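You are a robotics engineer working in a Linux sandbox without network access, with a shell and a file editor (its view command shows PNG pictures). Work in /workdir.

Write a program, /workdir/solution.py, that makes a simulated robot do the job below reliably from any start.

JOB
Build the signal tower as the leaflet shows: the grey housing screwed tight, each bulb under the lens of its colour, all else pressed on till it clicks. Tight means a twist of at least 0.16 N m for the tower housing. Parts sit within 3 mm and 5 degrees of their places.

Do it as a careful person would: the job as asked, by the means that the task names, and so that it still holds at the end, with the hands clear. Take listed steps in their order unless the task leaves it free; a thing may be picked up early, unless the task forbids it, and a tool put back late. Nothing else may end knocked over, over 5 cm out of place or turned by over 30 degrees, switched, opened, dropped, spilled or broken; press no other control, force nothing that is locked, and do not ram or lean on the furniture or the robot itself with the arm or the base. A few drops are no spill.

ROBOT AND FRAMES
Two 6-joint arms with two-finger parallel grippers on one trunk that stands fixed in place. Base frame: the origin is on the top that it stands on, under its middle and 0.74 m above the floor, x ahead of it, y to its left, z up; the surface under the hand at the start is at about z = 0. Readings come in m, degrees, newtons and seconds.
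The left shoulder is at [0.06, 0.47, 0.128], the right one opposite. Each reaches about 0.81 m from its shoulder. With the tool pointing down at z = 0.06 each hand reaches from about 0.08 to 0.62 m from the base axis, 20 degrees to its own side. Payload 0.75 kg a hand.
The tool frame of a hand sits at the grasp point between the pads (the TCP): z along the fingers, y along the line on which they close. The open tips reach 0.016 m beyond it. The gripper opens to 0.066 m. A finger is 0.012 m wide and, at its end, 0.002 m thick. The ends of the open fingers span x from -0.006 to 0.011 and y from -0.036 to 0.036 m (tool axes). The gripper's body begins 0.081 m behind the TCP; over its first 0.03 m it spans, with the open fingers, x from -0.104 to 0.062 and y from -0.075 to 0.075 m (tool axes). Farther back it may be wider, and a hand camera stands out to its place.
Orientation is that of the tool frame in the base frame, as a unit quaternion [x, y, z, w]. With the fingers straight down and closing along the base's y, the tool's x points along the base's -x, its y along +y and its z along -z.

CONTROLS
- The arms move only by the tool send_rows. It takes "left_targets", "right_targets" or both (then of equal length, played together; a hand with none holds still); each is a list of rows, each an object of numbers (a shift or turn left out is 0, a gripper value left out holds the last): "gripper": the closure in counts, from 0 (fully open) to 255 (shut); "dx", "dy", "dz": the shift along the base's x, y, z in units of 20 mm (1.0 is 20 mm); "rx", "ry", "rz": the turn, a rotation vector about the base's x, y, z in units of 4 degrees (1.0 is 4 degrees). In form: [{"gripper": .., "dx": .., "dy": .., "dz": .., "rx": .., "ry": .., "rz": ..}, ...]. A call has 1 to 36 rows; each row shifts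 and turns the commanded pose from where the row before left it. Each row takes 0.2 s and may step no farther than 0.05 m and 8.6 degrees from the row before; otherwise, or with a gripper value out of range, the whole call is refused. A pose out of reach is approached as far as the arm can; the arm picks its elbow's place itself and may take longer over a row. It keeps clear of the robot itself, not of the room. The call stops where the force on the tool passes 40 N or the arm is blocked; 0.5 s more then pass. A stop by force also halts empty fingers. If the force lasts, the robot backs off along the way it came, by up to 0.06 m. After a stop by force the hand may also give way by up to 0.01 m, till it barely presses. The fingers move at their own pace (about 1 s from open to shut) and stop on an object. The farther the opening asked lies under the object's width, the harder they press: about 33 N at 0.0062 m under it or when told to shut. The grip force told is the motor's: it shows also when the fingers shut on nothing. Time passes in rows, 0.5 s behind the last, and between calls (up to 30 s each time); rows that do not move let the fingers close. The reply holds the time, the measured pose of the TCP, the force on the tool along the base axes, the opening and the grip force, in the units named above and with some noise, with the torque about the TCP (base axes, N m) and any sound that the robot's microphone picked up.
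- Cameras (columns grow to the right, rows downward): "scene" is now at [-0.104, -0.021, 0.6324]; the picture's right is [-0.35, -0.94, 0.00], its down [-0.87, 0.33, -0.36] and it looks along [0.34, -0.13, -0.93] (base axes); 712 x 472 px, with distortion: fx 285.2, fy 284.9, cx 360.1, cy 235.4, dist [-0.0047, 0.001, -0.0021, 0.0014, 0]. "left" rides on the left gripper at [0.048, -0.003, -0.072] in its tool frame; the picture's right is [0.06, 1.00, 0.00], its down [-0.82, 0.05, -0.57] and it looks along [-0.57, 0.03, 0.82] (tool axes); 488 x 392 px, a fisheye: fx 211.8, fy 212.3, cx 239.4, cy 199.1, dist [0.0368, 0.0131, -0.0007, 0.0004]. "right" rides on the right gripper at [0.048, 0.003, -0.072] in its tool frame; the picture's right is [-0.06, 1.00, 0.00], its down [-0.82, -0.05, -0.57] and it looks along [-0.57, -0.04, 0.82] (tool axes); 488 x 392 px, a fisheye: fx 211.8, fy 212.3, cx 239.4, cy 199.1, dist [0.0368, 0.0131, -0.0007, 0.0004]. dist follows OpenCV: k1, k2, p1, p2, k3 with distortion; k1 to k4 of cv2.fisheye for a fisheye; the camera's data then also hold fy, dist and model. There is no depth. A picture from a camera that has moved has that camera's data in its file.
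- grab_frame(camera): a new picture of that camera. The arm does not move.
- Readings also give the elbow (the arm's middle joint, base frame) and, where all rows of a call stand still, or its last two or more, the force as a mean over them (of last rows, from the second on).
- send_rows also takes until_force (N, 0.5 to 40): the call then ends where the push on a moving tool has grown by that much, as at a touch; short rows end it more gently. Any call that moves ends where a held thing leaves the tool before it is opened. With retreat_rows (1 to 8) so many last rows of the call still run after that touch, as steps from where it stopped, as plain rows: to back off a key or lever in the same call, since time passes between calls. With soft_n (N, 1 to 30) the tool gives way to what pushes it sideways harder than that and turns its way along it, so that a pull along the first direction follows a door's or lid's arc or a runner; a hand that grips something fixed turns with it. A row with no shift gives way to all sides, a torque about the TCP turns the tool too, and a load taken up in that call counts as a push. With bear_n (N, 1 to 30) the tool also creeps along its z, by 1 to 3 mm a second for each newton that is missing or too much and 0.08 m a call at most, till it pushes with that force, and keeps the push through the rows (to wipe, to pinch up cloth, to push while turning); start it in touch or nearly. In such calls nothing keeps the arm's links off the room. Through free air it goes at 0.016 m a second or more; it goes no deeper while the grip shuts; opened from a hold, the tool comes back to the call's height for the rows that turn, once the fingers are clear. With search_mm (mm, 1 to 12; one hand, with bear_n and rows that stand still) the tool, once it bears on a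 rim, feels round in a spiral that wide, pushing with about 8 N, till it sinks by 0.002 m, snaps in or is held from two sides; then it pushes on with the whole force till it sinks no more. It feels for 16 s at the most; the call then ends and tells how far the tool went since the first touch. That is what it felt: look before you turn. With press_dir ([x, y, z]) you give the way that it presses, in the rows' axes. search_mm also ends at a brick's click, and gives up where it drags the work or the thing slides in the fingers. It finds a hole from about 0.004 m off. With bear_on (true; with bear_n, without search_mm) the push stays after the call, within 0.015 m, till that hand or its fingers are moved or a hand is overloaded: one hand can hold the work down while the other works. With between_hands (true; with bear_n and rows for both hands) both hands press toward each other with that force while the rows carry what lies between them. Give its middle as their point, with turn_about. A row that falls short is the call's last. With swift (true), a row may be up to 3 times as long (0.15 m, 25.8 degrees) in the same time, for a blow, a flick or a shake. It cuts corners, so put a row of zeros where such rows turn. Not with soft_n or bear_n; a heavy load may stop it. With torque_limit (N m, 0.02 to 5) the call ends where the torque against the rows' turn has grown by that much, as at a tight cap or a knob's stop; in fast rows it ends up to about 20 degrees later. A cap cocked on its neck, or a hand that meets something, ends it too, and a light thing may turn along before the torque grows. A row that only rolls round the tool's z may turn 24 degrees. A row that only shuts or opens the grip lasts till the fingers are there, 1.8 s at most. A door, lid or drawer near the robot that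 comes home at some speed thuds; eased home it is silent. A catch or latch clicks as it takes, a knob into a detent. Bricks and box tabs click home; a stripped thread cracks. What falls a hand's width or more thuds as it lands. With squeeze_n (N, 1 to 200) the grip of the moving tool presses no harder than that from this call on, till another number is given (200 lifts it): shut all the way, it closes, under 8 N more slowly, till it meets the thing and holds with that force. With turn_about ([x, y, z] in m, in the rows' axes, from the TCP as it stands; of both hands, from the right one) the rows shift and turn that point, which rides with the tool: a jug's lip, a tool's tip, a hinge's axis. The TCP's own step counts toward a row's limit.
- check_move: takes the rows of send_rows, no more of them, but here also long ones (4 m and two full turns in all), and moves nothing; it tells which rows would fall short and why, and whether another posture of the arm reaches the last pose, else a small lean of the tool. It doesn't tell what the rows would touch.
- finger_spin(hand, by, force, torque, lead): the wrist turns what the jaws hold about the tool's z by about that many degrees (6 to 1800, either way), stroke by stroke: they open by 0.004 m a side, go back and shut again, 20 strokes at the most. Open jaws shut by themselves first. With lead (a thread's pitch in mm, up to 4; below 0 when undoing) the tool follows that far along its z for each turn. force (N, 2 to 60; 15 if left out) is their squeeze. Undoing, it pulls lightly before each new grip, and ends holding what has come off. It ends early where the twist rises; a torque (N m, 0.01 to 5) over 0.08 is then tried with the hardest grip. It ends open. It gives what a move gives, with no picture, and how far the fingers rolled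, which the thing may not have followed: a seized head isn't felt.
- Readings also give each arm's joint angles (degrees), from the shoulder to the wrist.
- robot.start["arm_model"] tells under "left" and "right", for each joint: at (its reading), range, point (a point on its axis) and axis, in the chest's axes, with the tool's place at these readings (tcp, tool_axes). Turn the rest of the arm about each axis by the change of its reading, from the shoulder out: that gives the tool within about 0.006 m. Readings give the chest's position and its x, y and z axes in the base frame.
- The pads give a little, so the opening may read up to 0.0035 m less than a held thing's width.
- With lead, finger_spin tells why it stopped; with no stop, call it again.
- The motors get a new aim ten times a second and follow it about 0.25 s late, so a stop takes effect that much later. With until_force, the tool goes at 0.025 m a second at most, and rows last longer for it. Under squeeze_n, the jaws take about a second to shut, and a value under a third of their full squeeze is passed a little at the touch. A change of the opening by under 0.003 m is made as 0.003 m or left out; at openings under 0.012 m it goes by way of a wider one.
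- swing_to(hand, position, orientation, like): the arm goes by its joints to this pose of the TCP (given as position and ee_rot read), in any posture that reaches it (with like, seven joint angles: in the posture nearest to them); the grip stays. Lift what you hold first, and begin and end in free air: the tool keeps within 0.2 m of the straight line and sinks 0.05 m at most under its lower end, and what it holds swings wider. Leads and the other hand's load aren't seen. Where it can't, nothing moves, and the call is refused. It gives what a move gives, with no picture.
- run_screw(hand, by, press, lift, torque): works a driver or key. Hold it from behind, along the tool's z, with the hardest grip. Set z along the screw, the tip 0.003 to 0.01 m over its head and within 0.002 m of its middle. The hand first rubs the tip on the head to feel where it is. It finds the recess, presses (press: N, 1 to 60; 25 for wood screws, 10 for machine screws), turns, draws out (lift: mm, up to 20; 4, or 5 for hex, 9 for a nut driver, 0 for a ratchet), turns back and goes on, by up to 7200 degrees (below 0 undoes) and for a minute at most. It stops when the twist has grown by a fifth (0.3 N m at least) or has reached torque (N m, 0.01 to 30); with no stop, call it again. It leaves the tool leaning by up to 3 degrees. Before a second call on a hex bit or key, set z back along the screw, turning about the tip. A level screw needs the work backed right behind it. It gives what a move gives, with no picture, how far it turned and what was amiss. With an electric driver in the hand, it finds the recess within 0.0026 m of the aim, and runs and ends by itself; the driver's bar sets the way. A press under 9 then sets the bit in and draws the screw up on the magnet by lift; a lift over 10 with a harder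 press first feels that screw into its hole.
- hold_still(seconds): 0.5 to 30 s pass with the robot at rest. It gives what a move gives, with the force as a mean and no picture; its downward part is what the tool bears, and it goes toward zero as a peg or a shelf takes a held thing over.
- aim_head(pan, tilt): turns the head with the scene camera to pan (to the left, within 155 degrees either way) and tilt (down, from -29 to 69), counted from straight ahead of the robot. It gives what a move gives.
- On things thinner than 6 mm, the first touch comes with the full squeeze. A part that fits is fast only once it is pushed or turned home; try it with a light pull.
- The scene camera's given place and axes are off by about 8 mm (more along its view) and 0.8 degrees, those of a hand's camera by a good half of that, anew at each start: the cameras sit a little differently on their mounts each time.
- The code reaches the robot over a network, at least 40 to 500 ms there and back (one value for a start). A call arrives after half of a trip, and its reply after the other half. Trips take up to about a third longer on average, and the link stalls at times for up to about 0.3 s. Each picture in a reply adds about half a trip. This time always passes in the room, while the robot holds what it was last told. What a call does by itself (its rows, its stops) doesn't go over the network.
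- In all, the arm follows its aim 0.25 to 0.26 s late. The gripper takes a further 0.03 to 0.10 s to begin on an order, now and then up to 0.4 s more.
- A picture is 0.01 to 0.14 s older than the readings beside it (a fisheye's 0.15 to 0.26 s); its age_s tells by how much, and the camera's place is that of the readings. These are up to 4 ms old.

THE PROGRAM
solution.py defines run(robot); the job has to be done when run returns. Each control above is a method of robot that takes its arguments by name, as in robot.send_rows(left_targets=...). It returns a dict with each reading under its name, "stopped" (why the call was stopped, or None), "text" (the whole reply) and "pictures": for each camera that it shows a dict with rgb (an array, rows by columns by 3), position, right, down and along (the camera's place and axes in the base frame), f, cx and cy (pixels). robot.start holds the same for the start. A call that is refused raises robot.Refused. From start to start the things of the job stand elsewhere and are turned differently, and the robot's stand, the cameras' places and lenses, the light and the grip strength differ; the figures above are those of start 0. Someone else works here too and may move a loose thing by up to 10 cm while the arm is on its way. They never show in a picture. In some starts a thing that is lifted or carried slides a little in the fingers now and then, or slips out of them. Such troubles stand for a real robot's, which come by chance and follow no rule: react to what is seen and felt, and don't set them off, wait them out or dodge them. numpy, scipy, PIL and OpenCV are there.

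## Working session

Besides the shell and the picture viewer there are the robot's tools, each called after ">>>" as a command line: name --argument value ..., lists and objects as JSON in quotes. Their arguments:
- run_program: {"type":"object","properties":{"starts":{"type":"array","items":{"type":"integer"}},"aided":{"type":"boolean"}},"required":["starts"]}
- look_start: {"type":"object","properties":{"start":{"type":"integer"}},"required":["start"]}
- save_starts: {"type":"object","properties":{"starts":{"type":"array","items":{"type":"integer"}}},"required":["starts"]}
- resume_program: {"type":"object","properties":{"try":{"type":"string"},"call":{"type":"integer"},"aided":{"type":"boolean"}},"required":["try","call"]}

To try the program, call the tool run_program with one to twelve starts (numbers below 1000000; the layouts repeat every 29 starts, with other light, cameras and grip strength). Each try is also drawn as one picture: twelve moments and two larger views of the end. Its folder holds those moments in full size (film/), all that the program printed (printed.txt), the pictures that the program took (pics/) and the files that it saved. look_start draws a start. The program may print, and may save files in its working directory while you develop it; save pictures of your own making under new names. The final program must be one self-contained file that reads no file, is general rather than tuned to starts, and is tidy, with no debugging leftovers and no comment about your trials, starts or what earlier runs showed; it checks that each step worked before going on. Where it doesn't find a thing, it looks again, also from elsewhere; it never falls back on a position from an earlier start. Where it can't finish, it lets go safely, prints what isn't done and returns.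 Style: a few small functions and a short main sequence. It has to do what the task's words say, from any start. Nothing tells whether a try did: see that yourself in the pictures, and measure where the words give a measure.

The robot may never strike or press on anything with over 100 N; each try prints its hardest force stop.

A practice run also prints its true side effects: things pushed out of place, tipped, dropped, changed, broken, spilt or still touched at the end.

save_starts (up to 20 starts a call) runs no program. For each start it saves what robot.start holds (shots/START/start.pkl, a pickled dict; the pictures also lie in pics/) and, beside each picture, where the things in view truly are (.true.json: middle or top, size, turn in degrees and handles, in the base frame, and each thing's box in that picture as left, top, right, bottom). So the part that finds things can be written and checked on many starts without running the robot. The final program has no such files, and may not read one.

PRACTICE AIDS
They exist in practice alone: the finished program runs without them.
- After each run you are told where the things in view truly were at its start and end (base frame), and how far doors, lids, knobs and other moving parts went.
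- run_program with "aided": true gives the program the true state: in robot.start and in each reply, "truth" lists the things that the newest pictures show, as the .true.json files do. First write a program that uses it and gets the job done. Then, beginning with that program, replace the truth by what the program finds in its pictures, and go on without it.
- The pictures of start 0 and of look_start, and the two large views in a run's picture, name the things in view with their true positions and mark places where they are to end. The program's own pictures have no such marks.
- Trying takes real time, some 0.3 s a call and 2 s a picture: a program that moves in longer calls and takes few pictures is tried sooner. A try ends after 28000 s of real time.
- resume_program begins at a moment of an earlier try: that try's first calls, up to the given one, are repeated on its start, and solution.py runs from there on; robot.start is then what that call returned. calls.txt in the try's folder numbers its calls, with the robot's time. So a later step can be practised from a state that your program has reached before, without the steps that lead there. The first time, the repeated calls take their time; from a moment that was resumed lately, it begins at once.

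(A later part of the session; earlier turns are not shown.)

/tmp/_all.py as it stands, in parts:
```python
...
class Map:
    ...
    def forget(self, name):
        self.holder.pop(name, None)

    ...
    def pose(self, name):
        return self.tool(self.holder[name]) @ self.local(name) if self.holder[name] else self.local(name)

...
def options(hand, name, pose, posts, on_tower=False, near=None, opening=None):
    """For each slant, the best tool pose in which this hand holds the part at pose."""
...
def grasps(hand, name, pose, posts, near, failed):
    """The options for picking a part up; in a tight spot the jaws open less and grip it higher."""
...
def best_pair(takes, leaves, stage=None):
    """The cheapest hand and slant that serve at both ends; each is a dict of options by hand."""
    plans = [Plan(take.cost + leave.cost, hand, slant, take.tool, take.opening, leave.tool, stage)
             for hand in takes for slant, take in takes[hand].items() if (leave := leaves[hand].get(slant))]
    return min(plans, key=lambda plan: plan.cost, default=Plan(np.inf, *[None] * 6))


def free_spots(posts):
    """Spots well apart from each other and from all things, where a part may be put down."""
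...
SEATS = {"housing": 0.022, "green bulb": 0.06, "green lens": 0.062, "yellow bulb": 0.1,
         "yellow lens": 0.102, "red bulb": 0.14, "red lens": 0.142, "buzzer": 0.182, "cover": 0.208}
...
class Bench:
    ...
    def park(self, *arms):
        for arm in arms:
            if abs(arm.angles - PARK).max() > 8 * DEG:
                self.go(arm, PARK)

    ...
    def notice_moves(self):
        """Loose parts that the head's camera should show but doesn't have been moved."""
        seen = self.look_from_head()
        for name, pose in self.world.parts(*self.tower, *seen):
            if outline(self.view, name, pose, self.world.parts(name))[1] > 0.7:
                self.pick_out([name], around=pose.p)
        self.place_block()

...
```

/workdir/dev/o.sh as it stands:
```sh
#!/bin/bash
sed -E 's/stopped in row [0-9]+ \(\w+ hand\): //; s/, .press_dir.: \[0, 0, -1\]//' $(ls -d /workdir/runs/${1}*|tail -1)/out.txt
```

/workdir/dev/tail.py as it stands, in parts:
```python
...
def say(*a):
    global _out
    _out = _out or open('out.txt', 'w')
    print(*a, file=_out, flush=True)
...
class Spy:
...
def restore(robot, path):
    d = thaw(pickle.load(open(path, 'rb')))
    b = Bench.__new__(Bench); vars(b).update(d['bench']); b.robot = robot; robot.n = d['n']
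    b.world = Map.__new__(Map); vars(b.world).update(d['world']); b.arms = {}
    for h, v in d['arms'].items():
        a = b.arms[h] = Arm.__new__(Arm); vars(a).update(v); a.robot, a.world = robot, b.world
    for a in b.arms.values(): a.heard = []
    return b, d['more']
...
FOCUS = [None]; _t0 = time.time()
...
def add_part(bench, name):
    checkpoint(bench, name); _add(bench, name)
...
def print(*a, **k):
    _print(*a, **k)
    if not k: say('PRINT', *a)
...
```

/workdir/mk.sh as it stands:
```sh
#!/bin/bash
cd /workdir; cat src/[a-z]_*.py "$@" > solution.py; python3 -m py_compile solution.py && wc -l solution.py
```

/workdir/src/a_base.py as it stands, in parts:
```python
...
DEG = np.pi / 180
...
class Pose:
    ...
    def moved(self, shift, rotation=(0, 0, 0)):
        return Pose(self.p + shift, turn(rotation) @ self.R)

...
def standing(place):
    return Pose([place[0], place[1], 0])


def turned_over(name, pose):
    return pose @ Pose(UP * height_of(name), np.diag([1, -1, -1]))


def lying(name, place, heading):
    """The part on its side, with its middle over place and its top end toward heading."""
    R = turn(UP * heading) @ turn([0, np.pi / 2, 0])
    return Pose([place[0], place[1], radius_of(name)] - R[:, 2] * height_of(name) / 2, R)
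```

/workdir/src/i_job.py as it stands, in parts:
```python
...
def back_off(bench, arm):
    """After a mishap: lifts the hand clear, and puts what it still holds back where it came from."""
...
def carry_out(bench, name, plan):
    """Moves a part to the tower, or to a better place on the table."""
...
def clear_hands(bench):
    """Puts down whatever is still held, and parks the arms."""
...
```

```bash
cd /workdir && cat > dev/x9.py <<'E'
def force_stage(b, name, over):
    posts = {h: b.posts(a, name) for h, a in b.arms.items()}
    takes = {h: grasps(h, name, b.world.pose(name), posts[h], b.arms[h].angles, []) for h in posts}
    plans = []
    for spot_ in free_spots(posts['left'])[:8]:
        for stage in ([turned_over(name, standing(spot_))] if over else [lying(name, spot_, a) for a in np.arange(0, 360, 30) * DEG]):
            plans.append(best_pair(takes, {h: options(h, name, stage, posts[h]) for h in posts}, stage))
    plan = min(plans, key=lambda p: p.cost); FOCUS[0] = name
    say('PLAN forced', name, plan.hand, plan.slant, '%.1f' % plan.cost, plan.stage.p * 1e3, plan.stage.axis)
    carry_out(b, name, plan)
def run(robot):
    b, more = restore(Spy(robot), '/workdir/runs/027_start43/ck_yellow_bulb.pkl')
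    SEATS['buzzer'], SEATS['cover'] = 0.142, 0.168
    try:
        b.park(*b.arms.values()); b.notice_moves()
        for name, steps in (('yellow lens', (0, 1)), ('buzzer', (0,)), ('cover', (0, 1))):
            try:
                for over in steps: force_stage(b, name, over)
            except Trouble as e:
                print('forced stage:', e)
                for arm in b.arms.values():
                    with suppress(Trouble): back_off(b, arm)
            if name in b.world.holder and not b.world.holder[name]:
                b.lost_at[name].append(b.world.pose(name).moved([0.03, 0.02, 0.1])); b.world.forget(name)
            add_part(b, name)
    except Trouble as e: print('Stopped', e)
    except Exception: say(traceback.format_exc()); raise
    clear_hands(b)
E
./mk.sh dev/tail.py dev/x9.py
```

```text
1998 solution.py
```

>>> resume_program --try "027_start43" --call 147 --aided true

```text
start 43: the program ran to its end; ended at 904 s after 396 calls; force stops 8, the hardest at 42 N; side effects: none; picture: runs/031_start43/film.png
truly, at the start (base frame, m): tower housing middle [0.355, 0.201, 0.023], turned 133.0 degrees; green bulb middle [0.157, 0.165, 0.008], turned -61.0 degrees; green lens middle [0.306, -0.144, 0.023], turned 50.0 degrees; yellow bulb middle [0.274, 0.255, 0.008], turned -54.0 degrees; yellow lens middle [0.297, 0.087, 0.023], turned -77.0 degrees; red bulb middle [0.364, 0.285, 0.008], turned -61.0 degrees; red lens middle [0.236, -0.005, 0.023], turned 117.0 degrees; tower buzzer middle [0.135, 0.275, 0.016], turned -150.0 degrees; tower cover middle [0.197, -0.287, 0.009], turned 147.0 degrees; signal tower leaflet middle [0.523, 0.01, 0.133], turned -87.0 degrees; bulb block middle [0.244, 0.281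, 0.008], turned -101.0 degrees
truly, at the end (base frame, m): 
Mishap: the yellow lens is the other way round.
Mishap: the buzzer does not snap in.
forced stage: the cover is not where it was
Mishap: the cover is the other way round.
Mishap: the cover is not where it was.
Mishap: the cover is the other way round.
Mishap: the cover is the other way round.
Mishap: the cover is not where it was.
Mishap: the cover is the other way round.
Mishap: the cover is the other way round.
Mishap: the cover is the other way round.
Mishap: the cover is the other way round.
Mishap: the cover is the other way round.
Mishap: the cover is the other way round.
Mishap: the cover is not where it was.
Stopped the cover could not be fitted
```

```bash
cd /workdir; grep -E "PLAN|PRINT|LOOK|heard" runs/031_start43/out.txt | sed -E 's/ (gl|rl|yb|rb|hou|bas|fin):[01]\.[0-9]{2}(\[[^]]*\]tilt [0-9.\/]*)?//g; s/ [0-9.]+s / /; s/  +/ /g; s/F \[.*heard/heard/' | cut -c1-150 | head -120
```

```text
 #149 LOOK scene yl:1.00 buz:1.00 cov:1.00
PLAN forced yellow lens left 45 1.1 [ 320. -202.5 25. ] [0. 1. 0.]
 #151 LOOK left yl:0.86[ 2.9 -0.3 -0.5]tilt 0.0/0.0
 #153 LOOK left yl:0.81[ 2.9 -0.2 -0.5]tilt 0.0/0.0
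 #156 LOOK left yl:0.87[ 2.9 -0.2 -0.5]tilt 0.0/0.0
 #159 LOOK left yl:0.99[ 2.9 -0. 0.6]tilt 0.6/0.0 | held yl [ 2.6 0. 11.6] sl 44.8 y -0.0 slip 0.3
 #161 LOOK left yl:1.00[ 4. -0.2 0.7]tilt 90.2/90.0 cov:0.67 | held yl [ 2.4 0. 11.5] sl 45.3 y 0.0 slip 0.4
 #164 LOOK left yl:0.96[ 3.3 -0.4 0.7]tilt 90.5/90.0 cov:0.52 | held yl [ 2.4 0. 11.5] sl 45.5 y 0.0 slip 0.1
 #168 LOOK left yl:0.88[ 3.1 0.7 -0. ]tilt 90.0/90.0 cov:0.71
PLAN forced yellow lens right 128 1.3 [ 340. -220. 45.1] [ 0. 0. -1.]
 #171 LOOK right yl:0.86[ 3.8 -0. -0. ]tilt 90.0/90.0
 #173 LOOK right yl:0.86[ 3.9 -0.1 -0. ]tilt 90.0/90.0
 #178 LOOK right yl:0.85[ 4. -0. -0.]tilt 90.0/90.0
 #181 LOOK right yl:0.96[4.3 0.1 0.3]tilt 90.0/90.0 | held yl [ 2.5 -0.1 10.4] sl 127.8 y 0.0 slip 0.6
 #183 LOOK right yl:0.97[4.4 0.9 0.1]tilt 180.0/180.0 cov:0.77 | held yl [ 2.4 -0.1 10.5] sl 128.2 y 0.0 slip 0.0
 #185 LOOK right yl:0.96[ 4.3 0.8 -0.5]tilt 179.6/179.0 cov:0.61 | held yl [ 2.4 -0.1 10.6] sl 128.3 y 0.0 slip 0.0
 #189 LOOK right yl:0.91[ 4.2 1.3 -0.4]tilt 180.0/180.0 cov:0.72
 #191 LOOK scene buz:1.00 cov:1.00
 #192 LOOK scene yl:0.95[ 8.7 -1.5 -0.5]tilt 0.0/180.0 buz:1.00 cov:1.00
PLAN yellow lens at [ 344.7 -222.5 -0. ] right -30 cost 0.7 None 0.1s
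 #194 LOOK right yl:0.66[ 5.7 0.1 -0.5]tilt 0.0/180.0
PRINT Mishap: the yellow lens is the other way round.
 #195 LOOK scene yl:1.00[ 5.4 0.1 -0.5]tilt 180.0/180.0 buz:1.00 cov:1.00
PLAN yellow lens at [ 341.4 -220.9 45.1] right 128 cost 3.6 [ 311.3 -199.5 25. ] 0.6s
 #197 LOOK right yl:0.91[ 3.9 0.7 -0.5]tilt 180.0/180.0 cov:0.66
 #199 LOOK right yl:0.88[ 4.4 0.8 -0.5]tilt 180.0/180.0 cov:0.62
 #201 LOOK right yl:0.71[ 4.3 0.8 -0.5]tilt 180.0/180.0
 #204 LOOK right yl:0.95[ 3.9 1.4 -0.2]tilt 179.5/180.0 cov:0.63 | held yl [ 3.6 -0. 10.9] sl 128.3 y 0.0 slip 0.1
 #206 LOOK right yl:0.94[ 5.1 -0.8 0.6]tilt 90.6/91.0 | held yl [ 3.7 -0. 10.8] sl 128.2 y -0.0 slip 0.1
 #208 LOOK right yl:0.91[ 5.3 -0.3 0.7]tilt 90.1/90.0 | held yl [ 3.7 -0. 10.6] sl 128.1 y -0.1 slip 0.1
 #212 LOOK right yl:0.86[ 4.2 -0.3 -0. ]tilt 90.0/90.0
 #213 LOOK scene yl:0.94[ 4.2 -0.3 -0. ]tilt 90.0/90.0 buz:1.00 cov:1.00
PLAN yellow lens at [ 314.2 -197.9 25. ] left 52 cost 1.0 None 0.1s
 #216 LOOK left yl:0.92[ 3.6 0.4 -0. ]tilt 90.0/90.0 cov:0.74
 #218 LOOK left yl:0.87[ 3.8 0.2 -0. ]tilt 90.0/90.0 cov:0.65
 #220 LOOK left yl:0.89[ 3.8 0.2 -0. ]tilt 90.0/90.0
 #223 LOOK left yl:0.99[ 4.1 -0.2 -1.3]tilt 89.5/90.0 cov:0.72 | held yl [ 3.2 0. 10.3] sl 51.8 y -0.2 slip 0.3
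 #226 LOOK left yl:0.96[2.6 0.2 0.4]tilt 0.5/0.0 | held yl [ 3.3 0. 10.2] sl 51.7 y -0.2 slip 0.1
 #229 LOOK left yl:0.95[ 3.7 0.1 -0.1]tilt 1.2/1.0 | held yl [ 3.4 0. 10.1] sl 51.8 y -0.2 slip 0.1
 #235 t406 l 2r press<snaps_in heard: snap
 #239 LOOK left yl:0.85[ 3.4 -0.3 0.1]tilt 0.0/0.0
PLAN forced buzzer left 45 1.2 [ 320. -195.1 24.9] [0. 1. 0.]
 #241 LOOK left buz:0.92[ 1.9 -0.7 -0.8]tilt 0.0/0.0
 #243 LOOK left buz:0.88[ 2.1 -0.6 -0.8]tilt 0.0/0.0
 #247 LOOK left buz:0.76[ 2.1 -0.4 -0.8]tilt 0.0/0.0
 #250 LOOK left buz:0.99[ 2.2 0.2 -0.8]tilt 0.1/0.0 | held buz [ 3.2 -0. 11.1] sl 44.6 y 0.1 slip 0.2
 #252 LOOK left buz:0.97[ 4.1 -1.4 0.6]tilt 87.8/89.0 cov:0.68 | held buz [ 3.9 -0. 13.2] sl 43.3 y 0.1 slip 2.5
 #257 LOOK left buz:0.96[ 3.8 -1.5 0.3]tilt 89.1/91.0 | held buz [ 3.9 0. 13.2] sl 43.0 y 0.0 slip 0.2
 #262 LOOK left buz:0.88[ 4. -1.5 -0.1]tilt 90.0/90.0 cov:0.69
 #264 LOOK scene yl:1.00[ 3. -0.3 -0. ]tilt 0.0/0.0 cov:0.99
 #265 LOOK scene yl:1.00[ 2.9 -0.3 -0.1]tilt 0.0/0.0 cov:0.99 buz:0.92[ 4.6 -0.2 -0.1]tilt 90.0/90.0
PLAN buzzer at [ 323.9 -194.3 24.9] right -52 cost 1.0 None 0.1s
 #267 LOOK right buz:0.90[ 3.2 0.5 -0.1]tilt 90.0/90.0 cov:0.83
 #269 LOOK right buz:0.91[ 3.2 0.5 -0.1]tilt 90.0/90.0 cov:0.77
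 #272 LOOK right buz:0.84[ 3.1 0.5 -0.1]tilt 90.0/90.0 cov:0.73
 #275 LOOK right buz:0.96[ 2.7 0.5 -0.2]tilt 89.9/90.0 cov:0.83 | held buz [ 3.3 -0. 10.9] sl -51.7 y 0.0 slip 0.2
 #278 LOOK right yl:0.75[ 2.9 -0.4 0. ]tilt 0.1/0.0 buz:0.89[ 3.3 -0.6 -0.6]tilt 0.8/1.0 | held buz [ 3.6 -0. 11.3] sl -52.2 y 0.1 slip 0.5
 #281 LOOK right yl:0.61[ 2.9 -0.4 -0.1]tilt 0.2/0.0 buz:0.88[ 3.2 -1.3 -1.7]tilt 0.4/1.0 | held buz [ 3.6 0. 11.4] sl -52.2 y 0.1 slip 0.1
 #293 LOOK right yl:0.63[ 2.9 -0.5 -0.1]tilt 0.3/0.0 buz:0.90[ 3.2 -0.1 -1. ]tilt 0.7/1.0 | held buz [ 3.6 0. 11.4] sl -52.3 y 0.1 slip 0.0
 #305 LOOK right yl:0.63[ 2.9 -0.5 -0.1]tilt 0.3/0.0 buz:0.90[ 3.2 0.2 -0.5]tilt 0.9/1.0 | held buz [ 3.7 0. 11.5] sl -52.4 y 0.1 slip 0.0
 #319 LOOK right yl:0.61[ 2.9 -0.5 -0.2]tilt 0.4/0.0 buz:0.90[ 2.9 -0. -1.1]tilt 0.8/0.0 | held buz [ 3.6 0. 11.5] sl -52.4 y 0.2 slip 0.0
 #334 LOOK right yl:0.66[ 2.9 -0.5 -0.2]tilt 0.4/0.0 buz:0.89[ 2.9 0.1 -0.7]tilt 0.9/2.0 | held buz [ 3.7 0. 11.5] sl -52.4 y 0.2 slip 0.1
PRINT Mishap: the buzzer does not snap in.
 #349 LOOK right buz:0.96[2.7 0.5 0.7]tilt 89.9/90.0 cov:0.82 | held buz [ 3.1 0. 11.5] sl -52.1 y 0.1 slip 0.6
 #351 LOOK right buz:0.94[2.9 0.8 0.2]tilt 90.0/90.0 cov:0.80 | held buz [ 3. 0. 11.7] sl -52.2 y 0.1 slip 0.2
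 #356 LOOK right buz:0.90[ 4.6 -0.1 -0.1]tilt 90.0/90.0 cov:0.82
 #357 LOOK scene yl:1.00[ 3.9 -0.4 -0.2]tilt 0.4/0.0 cov:1.00 buz:0.87[ 4.6 -0.1 -0.1]tilt 90.0/90.0
PLAN buzzer at [ 311.6 -194.2 24.9] right -58 cost 1.0 None 0.1s
 #359 LOOK right buz:0.88[ 4.3 0.4 -0.1]tilt 90.0/90.0 cov:0.82
 #361 LOOK right buz:0.92[ 4.5 0.4 -0.1]tilt 90.0/90.0 cov:0.81
 #366 LOOK right buz:0.88[ 4.3 0.4 -0.1]tilt 90.0/90.0 cov:0.64
 #369 LOOK right buz:0.97[ 4.4 0.8 -0.3]tilt 90.3/90.0 cov:0.85 | held buz [ 3.2 -0. 11.4] sl -58.3 y 0.2 slip 0.5
 #372 LOOK right yl:0.70[ 3.8 -0.4 -0.2]tilt 0.4/0.0 buz:0.93[ 3.6 -0.2 -0.6]tilt 0.2/0.0 | held buz [ 3.1 -0.1 11.7] sl -58.1 y 0.2 slip 0.4
 #375 LOOK right yl:0.57[ 3.8 -0.4 -0.2]tilt 0.4/0.0 buz:0.90[ 3.2 0.9 -0.1]tilt 0.9/1.0 | held buz [ 3. -0.1 11.9] sl -57.9 y 0.2 slip 0.2
 #390 LOOK right yl:0.59[ 3.8 -0.4 -0.2]tilt 0.4/0.0 buz:0.91[ 4.1 -0.1 -0.4]tilt 1.2/1.0 | held buz [ 3. -0.1 12. ] sl -57.5 y 0.2 slip 0.2
 #405 LOOK right yl:0.59[ 3.8 -0.4 -0.1]tilt 0.5/0.0 buz:0.90[ 3.6 -0.2 -0.3]tilt 0.7/0.0 | held buz [ 3. -0. 12.] sl -57.3 y 0.2 slip 0.1
 #414 t657 r 4r follow<move heard: pop
 #416 LOOK right yl:0.52[ 3.8 -0.4 -1.2]tilt 0.4/0.0 buz:0.92[ 3.5 0.3 -0.3]tilt 1.2/1.0 | held buz [ 3. -0. 12.] sl -56.9 y 0.3 slip 0.1
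 #428 t674 r 2r press<snaps_in heard: snap
 #432 LOOK right yl:0.69[ 3.8 -0.4 -0.1]tilt 0.4/0.0 buz:0.59[ 3.8 -0. -0.4]tilt 0.1/0.0
PLAN forced cover right -45 1.1 [ 172.8 -204.1 25. ] [0.9 0.5 0. ]
 #434 LOOK right cov:0.78[ 5.9 -0.5 -0.7]tilt 0.0/0.0
 #436 LOOK right cov:0.66[ 6.3 -0.9 -0.7]tilt 0.0/0.0
 #440 LOOK right cov:0.50[ 6.4 -1. -0.7]tilt 0.0/0.0
 #443 LOOK right cov:0.99[ 6.1 -1.1 -0.1]tilt 0.7/1.0 | held cov [ 2.4 -0. 11.3] sl -44.7 y 0.2 slip 0.5
 #445 LOOK right cov:0.77[4. 0.4 1. ]tilt 90.4/90.0 | held cov [ 2.6 -0. 11.4] sl -45.1 y 0.2 slip 0.2
 #447 LOOK right cov:0.74[ 4.4 -0. 0.6]tilt 90.7/90.0 | held cov [ 2.5 -0.1 11.5] sl -45.2 y 0.2 slip 0.1
 #453 LOOK right 0.1s
PRINT forced stage: the cover is not where it was
 #456 LOOK scene yl:0.98 buz:1.00[ 3.8 -0.1 -0.3]tilt 0.1/0.0
 #457 LOOK scene yl:0.97 buz:1.00[ 3.9 -0.1 -0.2]tilt 0.1/0.0 cov:0.94[ 4.7 -1.7 -0.7]tilt 0.0/180.0
PLAN cover at [ 227.7 -189.7 -0. ] right 30 cost 0.8 None 0.1s
 #459 LOOK right 0.1s
PRINT Mishap: the cover is the other way round.
 #461 LOOK scene yl:0.97 buz:1.00[ 3.7 0. -0.2]tilt 0.1/0.0 cov:0.78[ 5.5 -0.6 -0.7]tilt 180.0/180.0
PLAN cover at [ 228.5 -188.6 16.6] right 128 cost 3.9 [ 148.3 -180. 25. ] 0.6s
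 #463 LOOK right cov:0.77[ 3.2 0.3 -0.7]tilt 180.0/180.0
 #465 LOOK right 0.1s
PRINT Mishap: the cover is not where it was.
 #468 LOOK scene yl:0.97 buz:1.00[ 3.7 0. -0.2]tilt 0.1/0.0
 #469 LOOK scene yl:0.97 buz:1.00[ 3.8 -0. -0.2]tilt 0.1/0.0 cov:0.93[ 4.5 -1.5 -0.7]tilt 0.0/180.0
PLAN cover at [ 227.5 -189.5 -0. ] right 30 cost 0.8 None 0.1s
 #471 LOOK right 0.1s
PRINT Mishap: the cover is the other way round.
 #473 LOOK scene yl:0.97 buz:1.00[ 3.7 0.1 -0.1]tilt 0.1/0.0 cov:0.80[ 5.5 -0.6 -0.7]tilt 180.0/180.0
PLAN cover at [ 228.5 -188.6 16.6] left 128 cost 3.9 [ 192.8 -135.8 25. ] 0.6s
 #476 LOOK left cov:0.92[ 5.4 -0.8 -0.7]tilt 180.0/180.0
 #478 LOOK left cov:0.75[ 5.6 -0.7 -0.7]tilt 180.0/180.0
 #480 LOOK left 0.1s
PRINT Mishap: the cover is the other way round.
 #482 LOOK scene 0.1s
PLAN cover at [ 239. -190.7 0. ] right 30 cost 0.8 None 0.1s
 #485 LOOK right 0.1s
PRINT Mishap: the cover is not where it was.
 #488 LOOK scene yl:0.97 buz:1.00[ 3.7 0. -0.1]tilt 0.1/0.0
 #489 LOOK scene yl:0.97 buz:1.00[ 3.7 0. -0.1]tilt 0.1/0.0 cov:0.93[ 4.4 -1.5 -0.7]tilt 0.0/180.0
PLAN cover at [ 227.4 -189.5 -0. ] right 30 cost 0.8 None 0.1s
 #491 LOOK right 0.1s
PRINT Mishap: the cover is the other way round.
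 #493 LOOK scene yl:0.97 buz:1.00[ 3.6 0.1 -0.1]tilt 0.1/0.0 cov:0.79[ 5.3 -0.5 -0.7]tilt 180.0/180.0
```

```bash
cd /workdir; ls; wc -l src/*.py; cat mk.sh; cat dev/s.sh; ls runs | tail -5
```

```text
__pycache__
dev
mk.sh
out.txt
pics
runs
shots
solution.py
src
start0
v
  165 src/a_base.py
  284 src/b_vision.py
   91 src/c_kinematics.py
  250 src/d_map.py
  136 src/e_survey.py
  220 src/f_plan.py
  203 src/g_arm.py
  159 src/h_bench.py
  315 src/i_job.py
 1823 total
#!/bin/bash
cd /workdir; cat src/[a-z]_*.py "$@" > solution.py; python3 -m py_compile solution.py && wc -l solution.py
#!/bin/bash
/workdir/dev/o.sh $1 | awk '/nudge miss/{sub(/ *nudge miss was /,"");sub(/ dq.*/,"");printf "%s",$0;n=1;next} / at .*press/{if(n){print "";n=0}; sub(/ *at /,"");sub(/ dq.*/,"");gsub(/  +/," ");printf "  %s;",$0;p=1;next} /PLAN|PRINT|heard|END|Error|Traceback|force|block/{if(/heard/&&!/force/){sub(/.*heard/,"HEARD");printf " %s",$0;next}; if(p||n)print "";p=0;n=0;print substr($0,1,170)}'
027_start73
028_start43
029_start43
030_start43
031_start43
```

```bash
cd /workdir; cat src/a_base.py src/b_vision.py
```

```text
"""Builds the signal tower: housing, three bulbs under their lenses, buzzer, cover.

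The head camera finds the parts. Each hand camera calibrates its own arm against the fingers and
the things on the table, and then guides every grasp and every fit. Lengths are in metres and
angles in radians, except in the tables of shapes, which are in millimetres.
"""
import itertools
import re
from collections import namedtuple
from contextlib import suppress
from functools import cache, cached_property

import cv2
import numpy as np
from scipy.spatial.transform import Rotation

MM = 0.001
DEG = np.pi / 180
UP = np.array([0.0, 0.0, 1.0])


class Trouble(Exception):
    """A step did not work."""


class Moved(Trouble):
    """A part is not where it was last seen."""


# ---------------------------------------------------------------- geometry

def unit(v):
    return v / (np.linalg.norm(v, axis=-1, keepdims=True) + 1e-12)


def turn(vector):
    return cv2.Rodrigues(np.array(vector, float))[0]


def turn_vector(matrix):
    return Rotation.from_matrix(matrix).as_rotvec()


def wrap(angle):
    return (angle + np.pi) % (2 * np.pi) - np.pi


def bearing(v):
    return np.arctan2(v[1], v[0])


def apart(a, b):
    """Distance over the table."""
    return np.hypot(a[0] - b[0], a[1] - b[1])


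def grid(*axes):
    return np.stack(np.meshgrid(*axes), -1).reshape(-1, len(axes))


class Pose:
    """A place p and the axes R; pose @ x carries a pose or points into the outer frame."""

    def __init__(self, p=(0, 0, 0), R=np.eye(3)):
        self.p, self.R = np.array(p, float), np.array(R, float)

    def __matmul__(self, other):
        if isinstance(other, Pose):
            return Pose(self @ other.p, self.R @ other.R)
        return np.asarray(other) @ self.R.T + self.p

    @property
    def inv(self):
        return Pose(-self.p @ self.R, self.R.T)

    @property
    def axis(self):
        return self.R[:, 2]

    def moved(self, shift, rotation=(0, 0, 0)):
        return Pose(self.p + shift, turn(rotation) @ self.R)

    def step_to(self, other):
        return np.r_[other.p - self.p, turn_vector(other.R @ self.R.T)]

    def toward(self, other, share):
        step = self.step_to(other) * share
        return self.moved(step[:3], step[3:])


# ---------------------------------------------------------------- the parts

# Colours are relative to that of the table top.
COLOURS = {
    "table": (1.0, 1.0, 1.0), "red": (1.15, 0.25, 0.25), "green": (0.2, 0.7, 0.3),
    "yellow": (1.3, 0.95, 0.2), "grey": (0.52, 0.48, 0.53), "black": (0.37, 0.33, 0.35),
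    "brass": (0.9, 0.6, 0.25), "white": (1.45, 1.3, 1.35), "ivory": (1.16, 1.02, 1.04),
    "steel": (1.1, 1.03, 1.08), "wood": (1.45, 1.08, 0.75),
}

# A cylinder about the part's axis or about (x, y); a ball where low equals high.
Solid = namedtuple("Solid", "colour radius low high x y light", defaults=(0, 0, 1))


def hollow(colour, low):
    """The open underside of a part, which shows as a shaded disc."""
    return Solid(colour, 21, low - 0.1, low, light=0.6)


def module_shape(colour):
    return [Solid(colour, 25, 0.5, 39.8), Solid("black", 21, 39.8, 44.3), hollow(colour, 0.5),
            Solid("brass", 8.85, 44.9, 45), Solid("black", 6.1, 45, 45.1)]


def bulb_shape(colour):
    return [Solid("steel", 5, 0.1, 7), Solid("table", 7.95, 7, 7.2), Solid("white", 8, 7.2, 18.8),
            Solid(colour, 7.9, 18.8, 26.5), Solid(colour, 7.9, 26.5, 26.5)]


SHAPES = {
    "base": [Solid("steel", 40, 0, 7), Solid("steel", 11, 7, 22), Solid("steel", 6, 22, 30)]
            + [Solid("black", 4.8, 8, 11, 31 * np.cos(a), 31 * np.sin(a))
               for a in np.arange(3) * 120 * DEG],
    "housing": module_shape("grey"),
    "buzzer": [Solid("black", 24.9, 0.2, 25.7), Solid("black", 21, 25.7, 30.3), hollow("black", 0.2)],
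    "cover": [Solid("ivory", 25, 1.5, 14.2), Solid("ivory", 23, 14.2, 16.5), Solid("white", 23, 16.5, 16.6),
              hollow("ivory", 1.5)],
}
for _colour in ("green", "yellow", "red"):
    SHAPES[_colour + " lens"] = module_shape(_colour)
    SHAPES[_colour + " bulb"] = bulb_shape(_colour)


def is_bulb(name):
    return name.endswith("bulb")


@cache
def height_of(name):
    return max(s.high + s.radius * (s.low == s.high) for s in SHAPES[name]) * MM


@cache
def radius_of(name):
    return max(s.radius for s in SHAPES[name]) * MM


def middle_of(name, pose):
    return pose.p + pose.axis * height_of(name) / 2


def standing(place):
    return Pose([place[0], place[1], 0])


def turned_over(name, pose):
    return pose @ Pose(UP * height_of(name), np.diag([1, -1, -1]))


def lying(name, place, heading):
    """The part on its side, with its middle over place and its top end toward heading."""
    R = turn(UP * heading) @ turn([0, np.pi / 2, 0])
    return Pose([place[0], place[1], radius_of(name)] - R[:, 2] * height_of(name) / 2, R)


# ---------------------------------------------------------------- pictures

# Outline of one finger as its camera sees it (tool axes, y from the pad): outer edge, tip, inner.
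FINGER_EDGE = np.array([[17.2, 21.9, -31], [8, 0.6, 16.2], [-1.5, -0.1, 14.5],
                        [-26.7, 6.9, -54]]) * MM
FINGER_ROOT = np.array([[-30, 12, -75], [30, 45, -72], [34, 27, -42], [24, 26, -31]]) * MM

Edges = namedtuple("Edges", "points pixels normals contrast colours", defaults=(None, None))


def camera_pose(picture):
    axes = np.array([picture["right"], picture["down"], picture["along"]]).T
    return Pose(picture["position"], Rotation.from_matrix(axes).as_matrix())


def finger_points(points, side, opening):
    return points * [1, side, 1] + [0, side * opening / 2, 0]


def tint(rgb):
    """A colour in terms that count its hue for more than its brightness."""
    grey = np.mean(rgb, axis=-1, keepdims=True)
    return np.concatenate([(rgb - grey) / (grey + 0.3), 0.3 * grey], axis=-1)


class View:
    """A picture, with colours relative to the table top, and the pose of its camera."""

    def __init__(self, camera, picture, pose):
        self.camera, self.pose = camera, pose
        self.focal = np.array([picture["f"], picture["fy"]])
        self.centre = np.array([picture["cx"], picture["cy"]])
        self.dist = np.array(picture["dist"], float)
        self.fisheye = picture["model"] == "fisheye"
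        rgb = picture["rgb"].astype(np.float32)
        self.hidden = np.ones(rgb.shape[:2], np.uint8)
        self.hidden[4:-4, 4:-4] = 0
        if self.fisheye:
            rows, columns = np.indices(self.hidden.shape)
            self.hidden[np.hypot(columns - self.centre[0], rows - self.centre[1]) > 235] = 1
        self.margin = self.hidden.copy()
        self.image = cv2.GaussianBlur(rgb / self.table_colour(rgb), (0, 0), 0.6)

    def table_colour(self, rgb):
        pixels = grid(np.arange(8, rgb.shape[1], 8.0), np.arange(8, rgb.shape[0], 8.0))
        spots = self.on_plane(pixels, 0)
        colours = self.sample(pixels[None], rgb)[0]
        good = (spots[:, 0] > -0.05) & (spots[:, 0] < 0.45) & (abs(spots[:, 1]) < 0.55)
        good &= self.shows(pixels) & (colours[:, 1] > 90)
        good &= np.ptp(colours, axis=1) < 0.3 * colours[:, 1]
        return np.median(colours[good] if good.sum() > 20 else colours, axis=0) + 1

    def project(self, points):
        x, y, z = np.moveaxis((points - self.pose.p) @ self.pose.R, -1, 0)
        k = self.dist
        if self.fisheye:
            r = np.hypot(x, y) + 1e-12
            angle = np.arctan2(r, z)
            gain = angle * np.polyval([k[3], k[2], k[1], k[0], 1], angle ** 2) / r
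            return np.stack([x * gain, y * gain], -1) * self.focal + self.centre
        x, y = x / np.maximum(z, 0.01), y / np.maximum(z, 0.01)
        rr = x * x + y * y
        gain = np.polyval([k[4], k[1], k[0], 1], rr)
        u = x * gain + 2 * k[2] * x * y + k[3] * (rr + 2 * x * x)
        v = y * gain + 2 * k[3] * x * y + k[2] * (rr + 2 * y * y)
        return np.stack([u, v], -1) * self.focal + self.centre

    def rays(self, pixels):
        flat = ((np.reshape(pixels, (-1, 1, 2)) - self.centre) / self.focal).astype(float)
        undistort = cv2.fisheye.undistortPoints if self.fisheye else cv2.undistortPoints
        flat = undistort(flat, np.eye(3), self.dist).reshape(-1, 2)
        return unit(np.c_[flat, np.ones(len(flat))]) @ self.pose.R.T

    def on_plane(self, pixels, height):
        rays = self.rays(pixels)
        return self.pose.p + rays * (self.pose.p[2] - height) / np.maximum(-rays[:, 2:], 1e-3)

    def sample(self, pixels, image=None):
        pixels = np.clip(pixels, -1000, 3000).astype(np.float32)
        return cv2.remap(self.image if image is None else image, pixels[..., 0], pixels[..., 1],
                         cv2.INTER_LINEAR, borderMode=cv2.BORDER_REPLICATE)

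    def shows(self, pixels, held=False):
        return self.sample(pixels[None], self.margin if held else self.hidden)[0] == 0

    def hide_fingers(self, tool, opening):
        corners = np.vstack([FINGER_EDGE, FINGER_ROOT, FINGER_EDGE[:1]])
        ring = np.vstack([np.linspace(a, b, 8) for a, b in zip(corners, corners[1:])])
        for side in (-1, 1):
            pixels = self.project(tool @ finger_points(ring, side, opening))
            polygon = [np.round(pixels).astype(np.int32)]
            cv2.fillPoly(self.hidden, polygon, 1)
            cv2.polylines(self.hidden, polygon, True, 1, 7)
        self.hidden[int(self.project(tool @ [-0.03, 0, -0.06])[1]):] = 1

    def hide_balls(self, centres, radii):
        sizes = 1.2 * radii * self.focal[0] / np.linalg.norm(centres - self.pose.p, axis=1)
        for pixel, size in zip(self.project(centres).clip(-9999, 9999), sizes):
            cv2.circle(self.hidden, pixel.astype(int).tolist(), int(size), 1, -1)

    @cached_property
    def nearest_colour(self):
        known = tint(np.float32(list(COLOURS.values())))
        return (tint(self.image) @ known.T - (known ** 2).sum(1) / 2).argmax(-1)

    def mask_of(self, *colours):
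        """The pixels that are nearest to one of these colours."""
        mask = np.isin(self.nearest_colour, [list(COLOURS).index(c) for c in colours])
        return (mask & (self.hidden == 0)).astype(np.uint8)


def contour(solid, eye, spacing):
    """Points and tangents on the lines that may bound a solid as seen from eye."""
    middle = np.array([solid.x, solid.y, solid.low], float)
    angles = np.linspace(0, 2 * np.pi, max(12, int(6.3 * solid.radius / spacing)), endpoint=False)
    sight = eye - middle
    if solid.low == solid.high:
        first = unit(np.cross(sight, [0.3, 0.5, 0.1]))
        out = np.c_[np.cos(angles), np.sin(angles)] @ [first, np.cross(unit(sight), first)]
        slant = solid.radius / np.linalg.norm(sight)
        points = middle + solid.radius * (out * np.sqrt(1 - slant ** 2) + unit(sight) * slant)
        return points, np.cross(unit(sight), out)
    out = np.c_[np.cos(angles), np.sin(angles), 0 * angles]
    length = solid.high - solid.low
    levels = [0, length] if length > 1 else [length]
    points = [middle + solid.radius * out + UP * level for level in levels]
    tangents = [np.cross(UP, out)] * len(levels)
    if length > 1 and np.hypot(*sight[:2]) > 1.05 * solid.radius:
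        levels = np.linspace(0, length, int(length / spacing) + 3)[1:-1, None]
        for side in (-1, 1):
            a = bearing(sight) + side * np.arccos(solid.radius / np.hypot(*sight[:2]))
            points.append(middle + solid.radius * np.array([np.cos(a), np.sin(a), 0]) + UP * levels)
            tangents.append(UP + 0 * levels)
    return np.vstack(points), np.vstack(tangents)


def depth_of_hit(solid, eye, rays):
    """How far each ray goes from eye till it meets the solid."""
    start = eye - [solid.x, solid.y, solid.low]
    ball = solid.low == solid.high
    axes = slice(0, 3 if ball else 2)
    a = (rays[:, axes] ** 2).sum(1) + 1e-12
    b = rays[:, axes] @ start[axes]
    square = b * b - a * (start[axes] @ start[axes] - solid.radius ** 2)
    enter, leave = (-b - np.sqrt(abs(square))) / a, (-b + np.sqrt(abs(square))) / a
    if not ball:
        ends = (np.array([[0], [solid.high - solid.low]]) - start[2]) / (rays[:, 2] + 1e-12)
        enter, leave = np.maximum(enter, ends.min(0)), np.minimum(leave, ends.max(0))
    return np.where((square > 0) & (enter < leave) & (enter > 0), enter, np.inf)


def in_line(eye, name, pose, other, where):
    """Whether the other part may hide this one, or show behind it."""
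    def cone(thing, at):
        sight = middle_of(thing, at) - eye
        size = np.hypot(radius_of(thing), height_of(thing) / 2)
        return unit(sight), np.arcsin(min(1, size / np.linalg.norm(sight)))
    (a, width), (b, other_width) = cone(name, pose), cone(other, where)
    return a @ b > np.cos(width + other_width)


def outline(view, name, pose, others=(), spacing=4, held=False):
    """The plain edges that a part should show among others (name, pose), and their share in view.

    A held part shows before the fingers, in any light: its edges have no expected contrast."""
    eye = view.pose.p
    pixel = np.linalg.norm(middle_of(name, pose) - eye) / view.focal[0]
    pieces = [contour(s, pose.inv @ eye / MM, spacing * pixel / MM) for s in SHAPES[name]]
    owner = np.repeat(np.arange(len(pieces)), [len(p) for p, _ in pieces])
    points = pose @ (np.vstack([p for p, _ in pieces]) * MM)
    across = unit(np.cross(np.vstack([t for _, t in pieces]) @ pose.R.T, points - eye))
    asides = np.array([0.3 * MM, -0.3 * MM, 1.9 * pixel, -1.9 * pixel])
    rays = unit((points + across * asides[:, None, None]).reshape(-1, 3) - eye)
    depths, colours = [], []
    for thing, where in [(name, pose), *(o for o in others if in_line(eye, name, pose, *o))]:
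        for solid in SHAPES[thing]:
            depths.append(depth_of_hit(solid, where.inv @ eye / MM, rays @ where.R) * MM)
            colours.append(np.multiply(COLOURS[solid.colour], solid.light))
    depths = np.array(depths + [np.full(len(rays), 9.0)])
    hit, depth = depths.argmin(0).reshape(4, -1), depths.min(0).reshape(4, -1)
    shades = np.array(colours + [(9, 9, 9) if held else COLOURS["table"]])[hit]
    flip, index = (hit[0] == owner).astype(int), np.arange(len(points))
    contrast = shades[1 - flip, index] - shades[flip, index]
    good = (hit[1 - flip, index] == owner) & (np.linalg.norm(contrast, axis=1) > 0.155)
    good &= depth[flip, index] > np.linalg.norm(points - eye, axis=1) - 4 * MM
    good &= (abs(shades[:2] - shades[2:]) < 0.2).all((0, 2))
    pixels = view.project(points)
    normals = unit(view.project(points + across * (1 - 2 * flip[:, None]) * 1e-4) - pixels)
    shown = good & view.shows(pixels, held)
    edges = Edges(*(a[shown] for a in (points, pixels, normals, contrast, shades[1 - flip, index])))
    return edges._replace(contrast=None) if held else edges, shown.sum() / (good.sum() + 1)


def finger_outline(view, tool, opening):
    points, outward = [], []
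    for side in (-1, 1):
        corners = tool @ finger_points(FINGER_EDGE, side, opening)
        for k, shares in enumerate([np.linspace(0.1, 0.95, 14), [0.3, 0.5, 0.7],
                                    np.linspace(0.04, 0.6, 14)]):
            along = corners[k + 1] - corners[k]
            points.append(corners[k] + np.outer(shares, along))
            outward.append(side * unit(np.cross(points[-1] - view.pose.p, along)))
    points, outward = np.vstack(points), np.vstack(outward)
    pixels = view.project(points)
    contrast = np.tile(np.subtract(COLOURS["black"], COLOURS["table"]), (len(points), 1))
    return Edges(points, pixels, unit(view.project(points + outward * 1e-4) - pixels), contrast)


def edge_strength(edges, inner, outer):
    """The change of colour (points by sets by 3) as a share of the expected one; hue counts most."""
    if edges.contrast is None:
        return np.linalg.norm(inner - outer, axis=-1) / (inner + outer + 0.25).mean(-1) * 2.2
    weights = edges.contrast - 0.75 * edges.contrast.mean(1, keepdims=True)
    weights /= (weights * edges.contrast).sum(1, keepdims=True)
    return np.einsum("psc,pc->ps", inner - outer, weights)


def match(view, edges, pixels, reach=1.5):
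    """How well the picture shows the edges at each set of pixels (points by sets by 2), up to 1."""
    aside = edges.normals[:, None] * reach
    strength = edge_strength(edges, view.sample(pixels - aside), view.sample(pixels + aside))
    return np.clip(strength / 0.5, -0.3, 1).mean(0)


def colour_match(view, edges):
    """The share of the edges that have about the right colour on their inner side."""
    seen = view.sample((edges.pixels - 2 * edges.normals)[None])[0]
    return np.mean(np.linalg.norm(tint(seen) - tint(edges.colours), axis=1) < 0.3)


def search(view, name, pose, span, others=(), scales=(1,)):
    """The best score and pose of a part within span pixels of where pose shows it."""
    steps = np.arange(-span, span + 0.1, 1.5 if view.fisheye else 1.0)
    shifts = grid(steps, steps)
    best = (0.0, pose)
    sight = middle_of(name, pose) - view.pose.p
    for scale in scales:
        trial = pose.moved(sight * (scale - 1))
        edges, shown = outline(view, name, trial, others, 5 if view.fisheye else 2.5)
        if shown < 0.35 or len(edges.points) < 10:
            continue
        scores = match(view, edges, edges.pixels[:, None] + shifts)
        if scores.max() > best[0]:
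            ray = view.rays(view.project(view.pose.p + sight) + shifts[scores.argmax()])[0]
            best = (scores.max(), pose.moved(ray * np.linalg.norm(sight) * scale - sight))
    return best


def measure(view, edges, reach):
    """How far along its normal each edge really lies, in pixels, and how clear it is."""
    def peak(values, index):
        before, at, after = (values[np.arange(len(index)), index + k] for k in (-1, 0, 1))
        bend = np.minimum(before - 2 * at + after, -1e-9)
        return np.clip(0.25 * (before - after) / bend, -0.3, 0.3), at

    def profile(steps):
        return view.sample(edges.pixels[:, None] + edges.normals[:, None] * steps[..., None])

    steps = np.arange(-reach - 1.5, reach + 1.6, 0.5)
    colours = profile(steps[None])
    drop, steps = edge_strength(edges, colours[:, :-4], colours[:, 4:]), steps[2:-2]
    inner = drop[:, 1:-1]
    merit = np.sqrt(np.clip(inner, 0, 1)) * np.exp(-0.5 * (steps[1:-1] / reach) ** 2)
    merit *= (inner >= drop[:, 2:]) & (inner > drop[:, :-2])
    index = merit.argmax(1) + 1
    rest, strength = peak(drop, index)
    offsets = steps[index] + rest
    clear = np.clip((strength - 0.08) / 0.2, 0, 1) * (merit.max(1) > 0)
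    if reach <= 2:
        steps = np.arange(-2, 2.1, 0.5)
        colours = profile(offsets[:, None] + steps)
        change = np.linalg.norm(colours[:, 2:] - colours[:, :-2], axis=2)
        index = change[:, 1:-1].argmax(1) + 1
        offsets = offsets + steps[index + 1] + peak(change, index)[0]
    return offsets, clear


def sensitivity(view, edges):
    """Pixels that each edge moves along its normal for a shift and a turn about the origin."""
    slope = np.stack([((view.project(edges.points + e * 1e-5) - edges.pixels) * edges.normals).sum(1)
                      for e in np.eye(3)], 1) / 1e-5
    return np.c_[slope, np.cross(edges.points, slope)]
```

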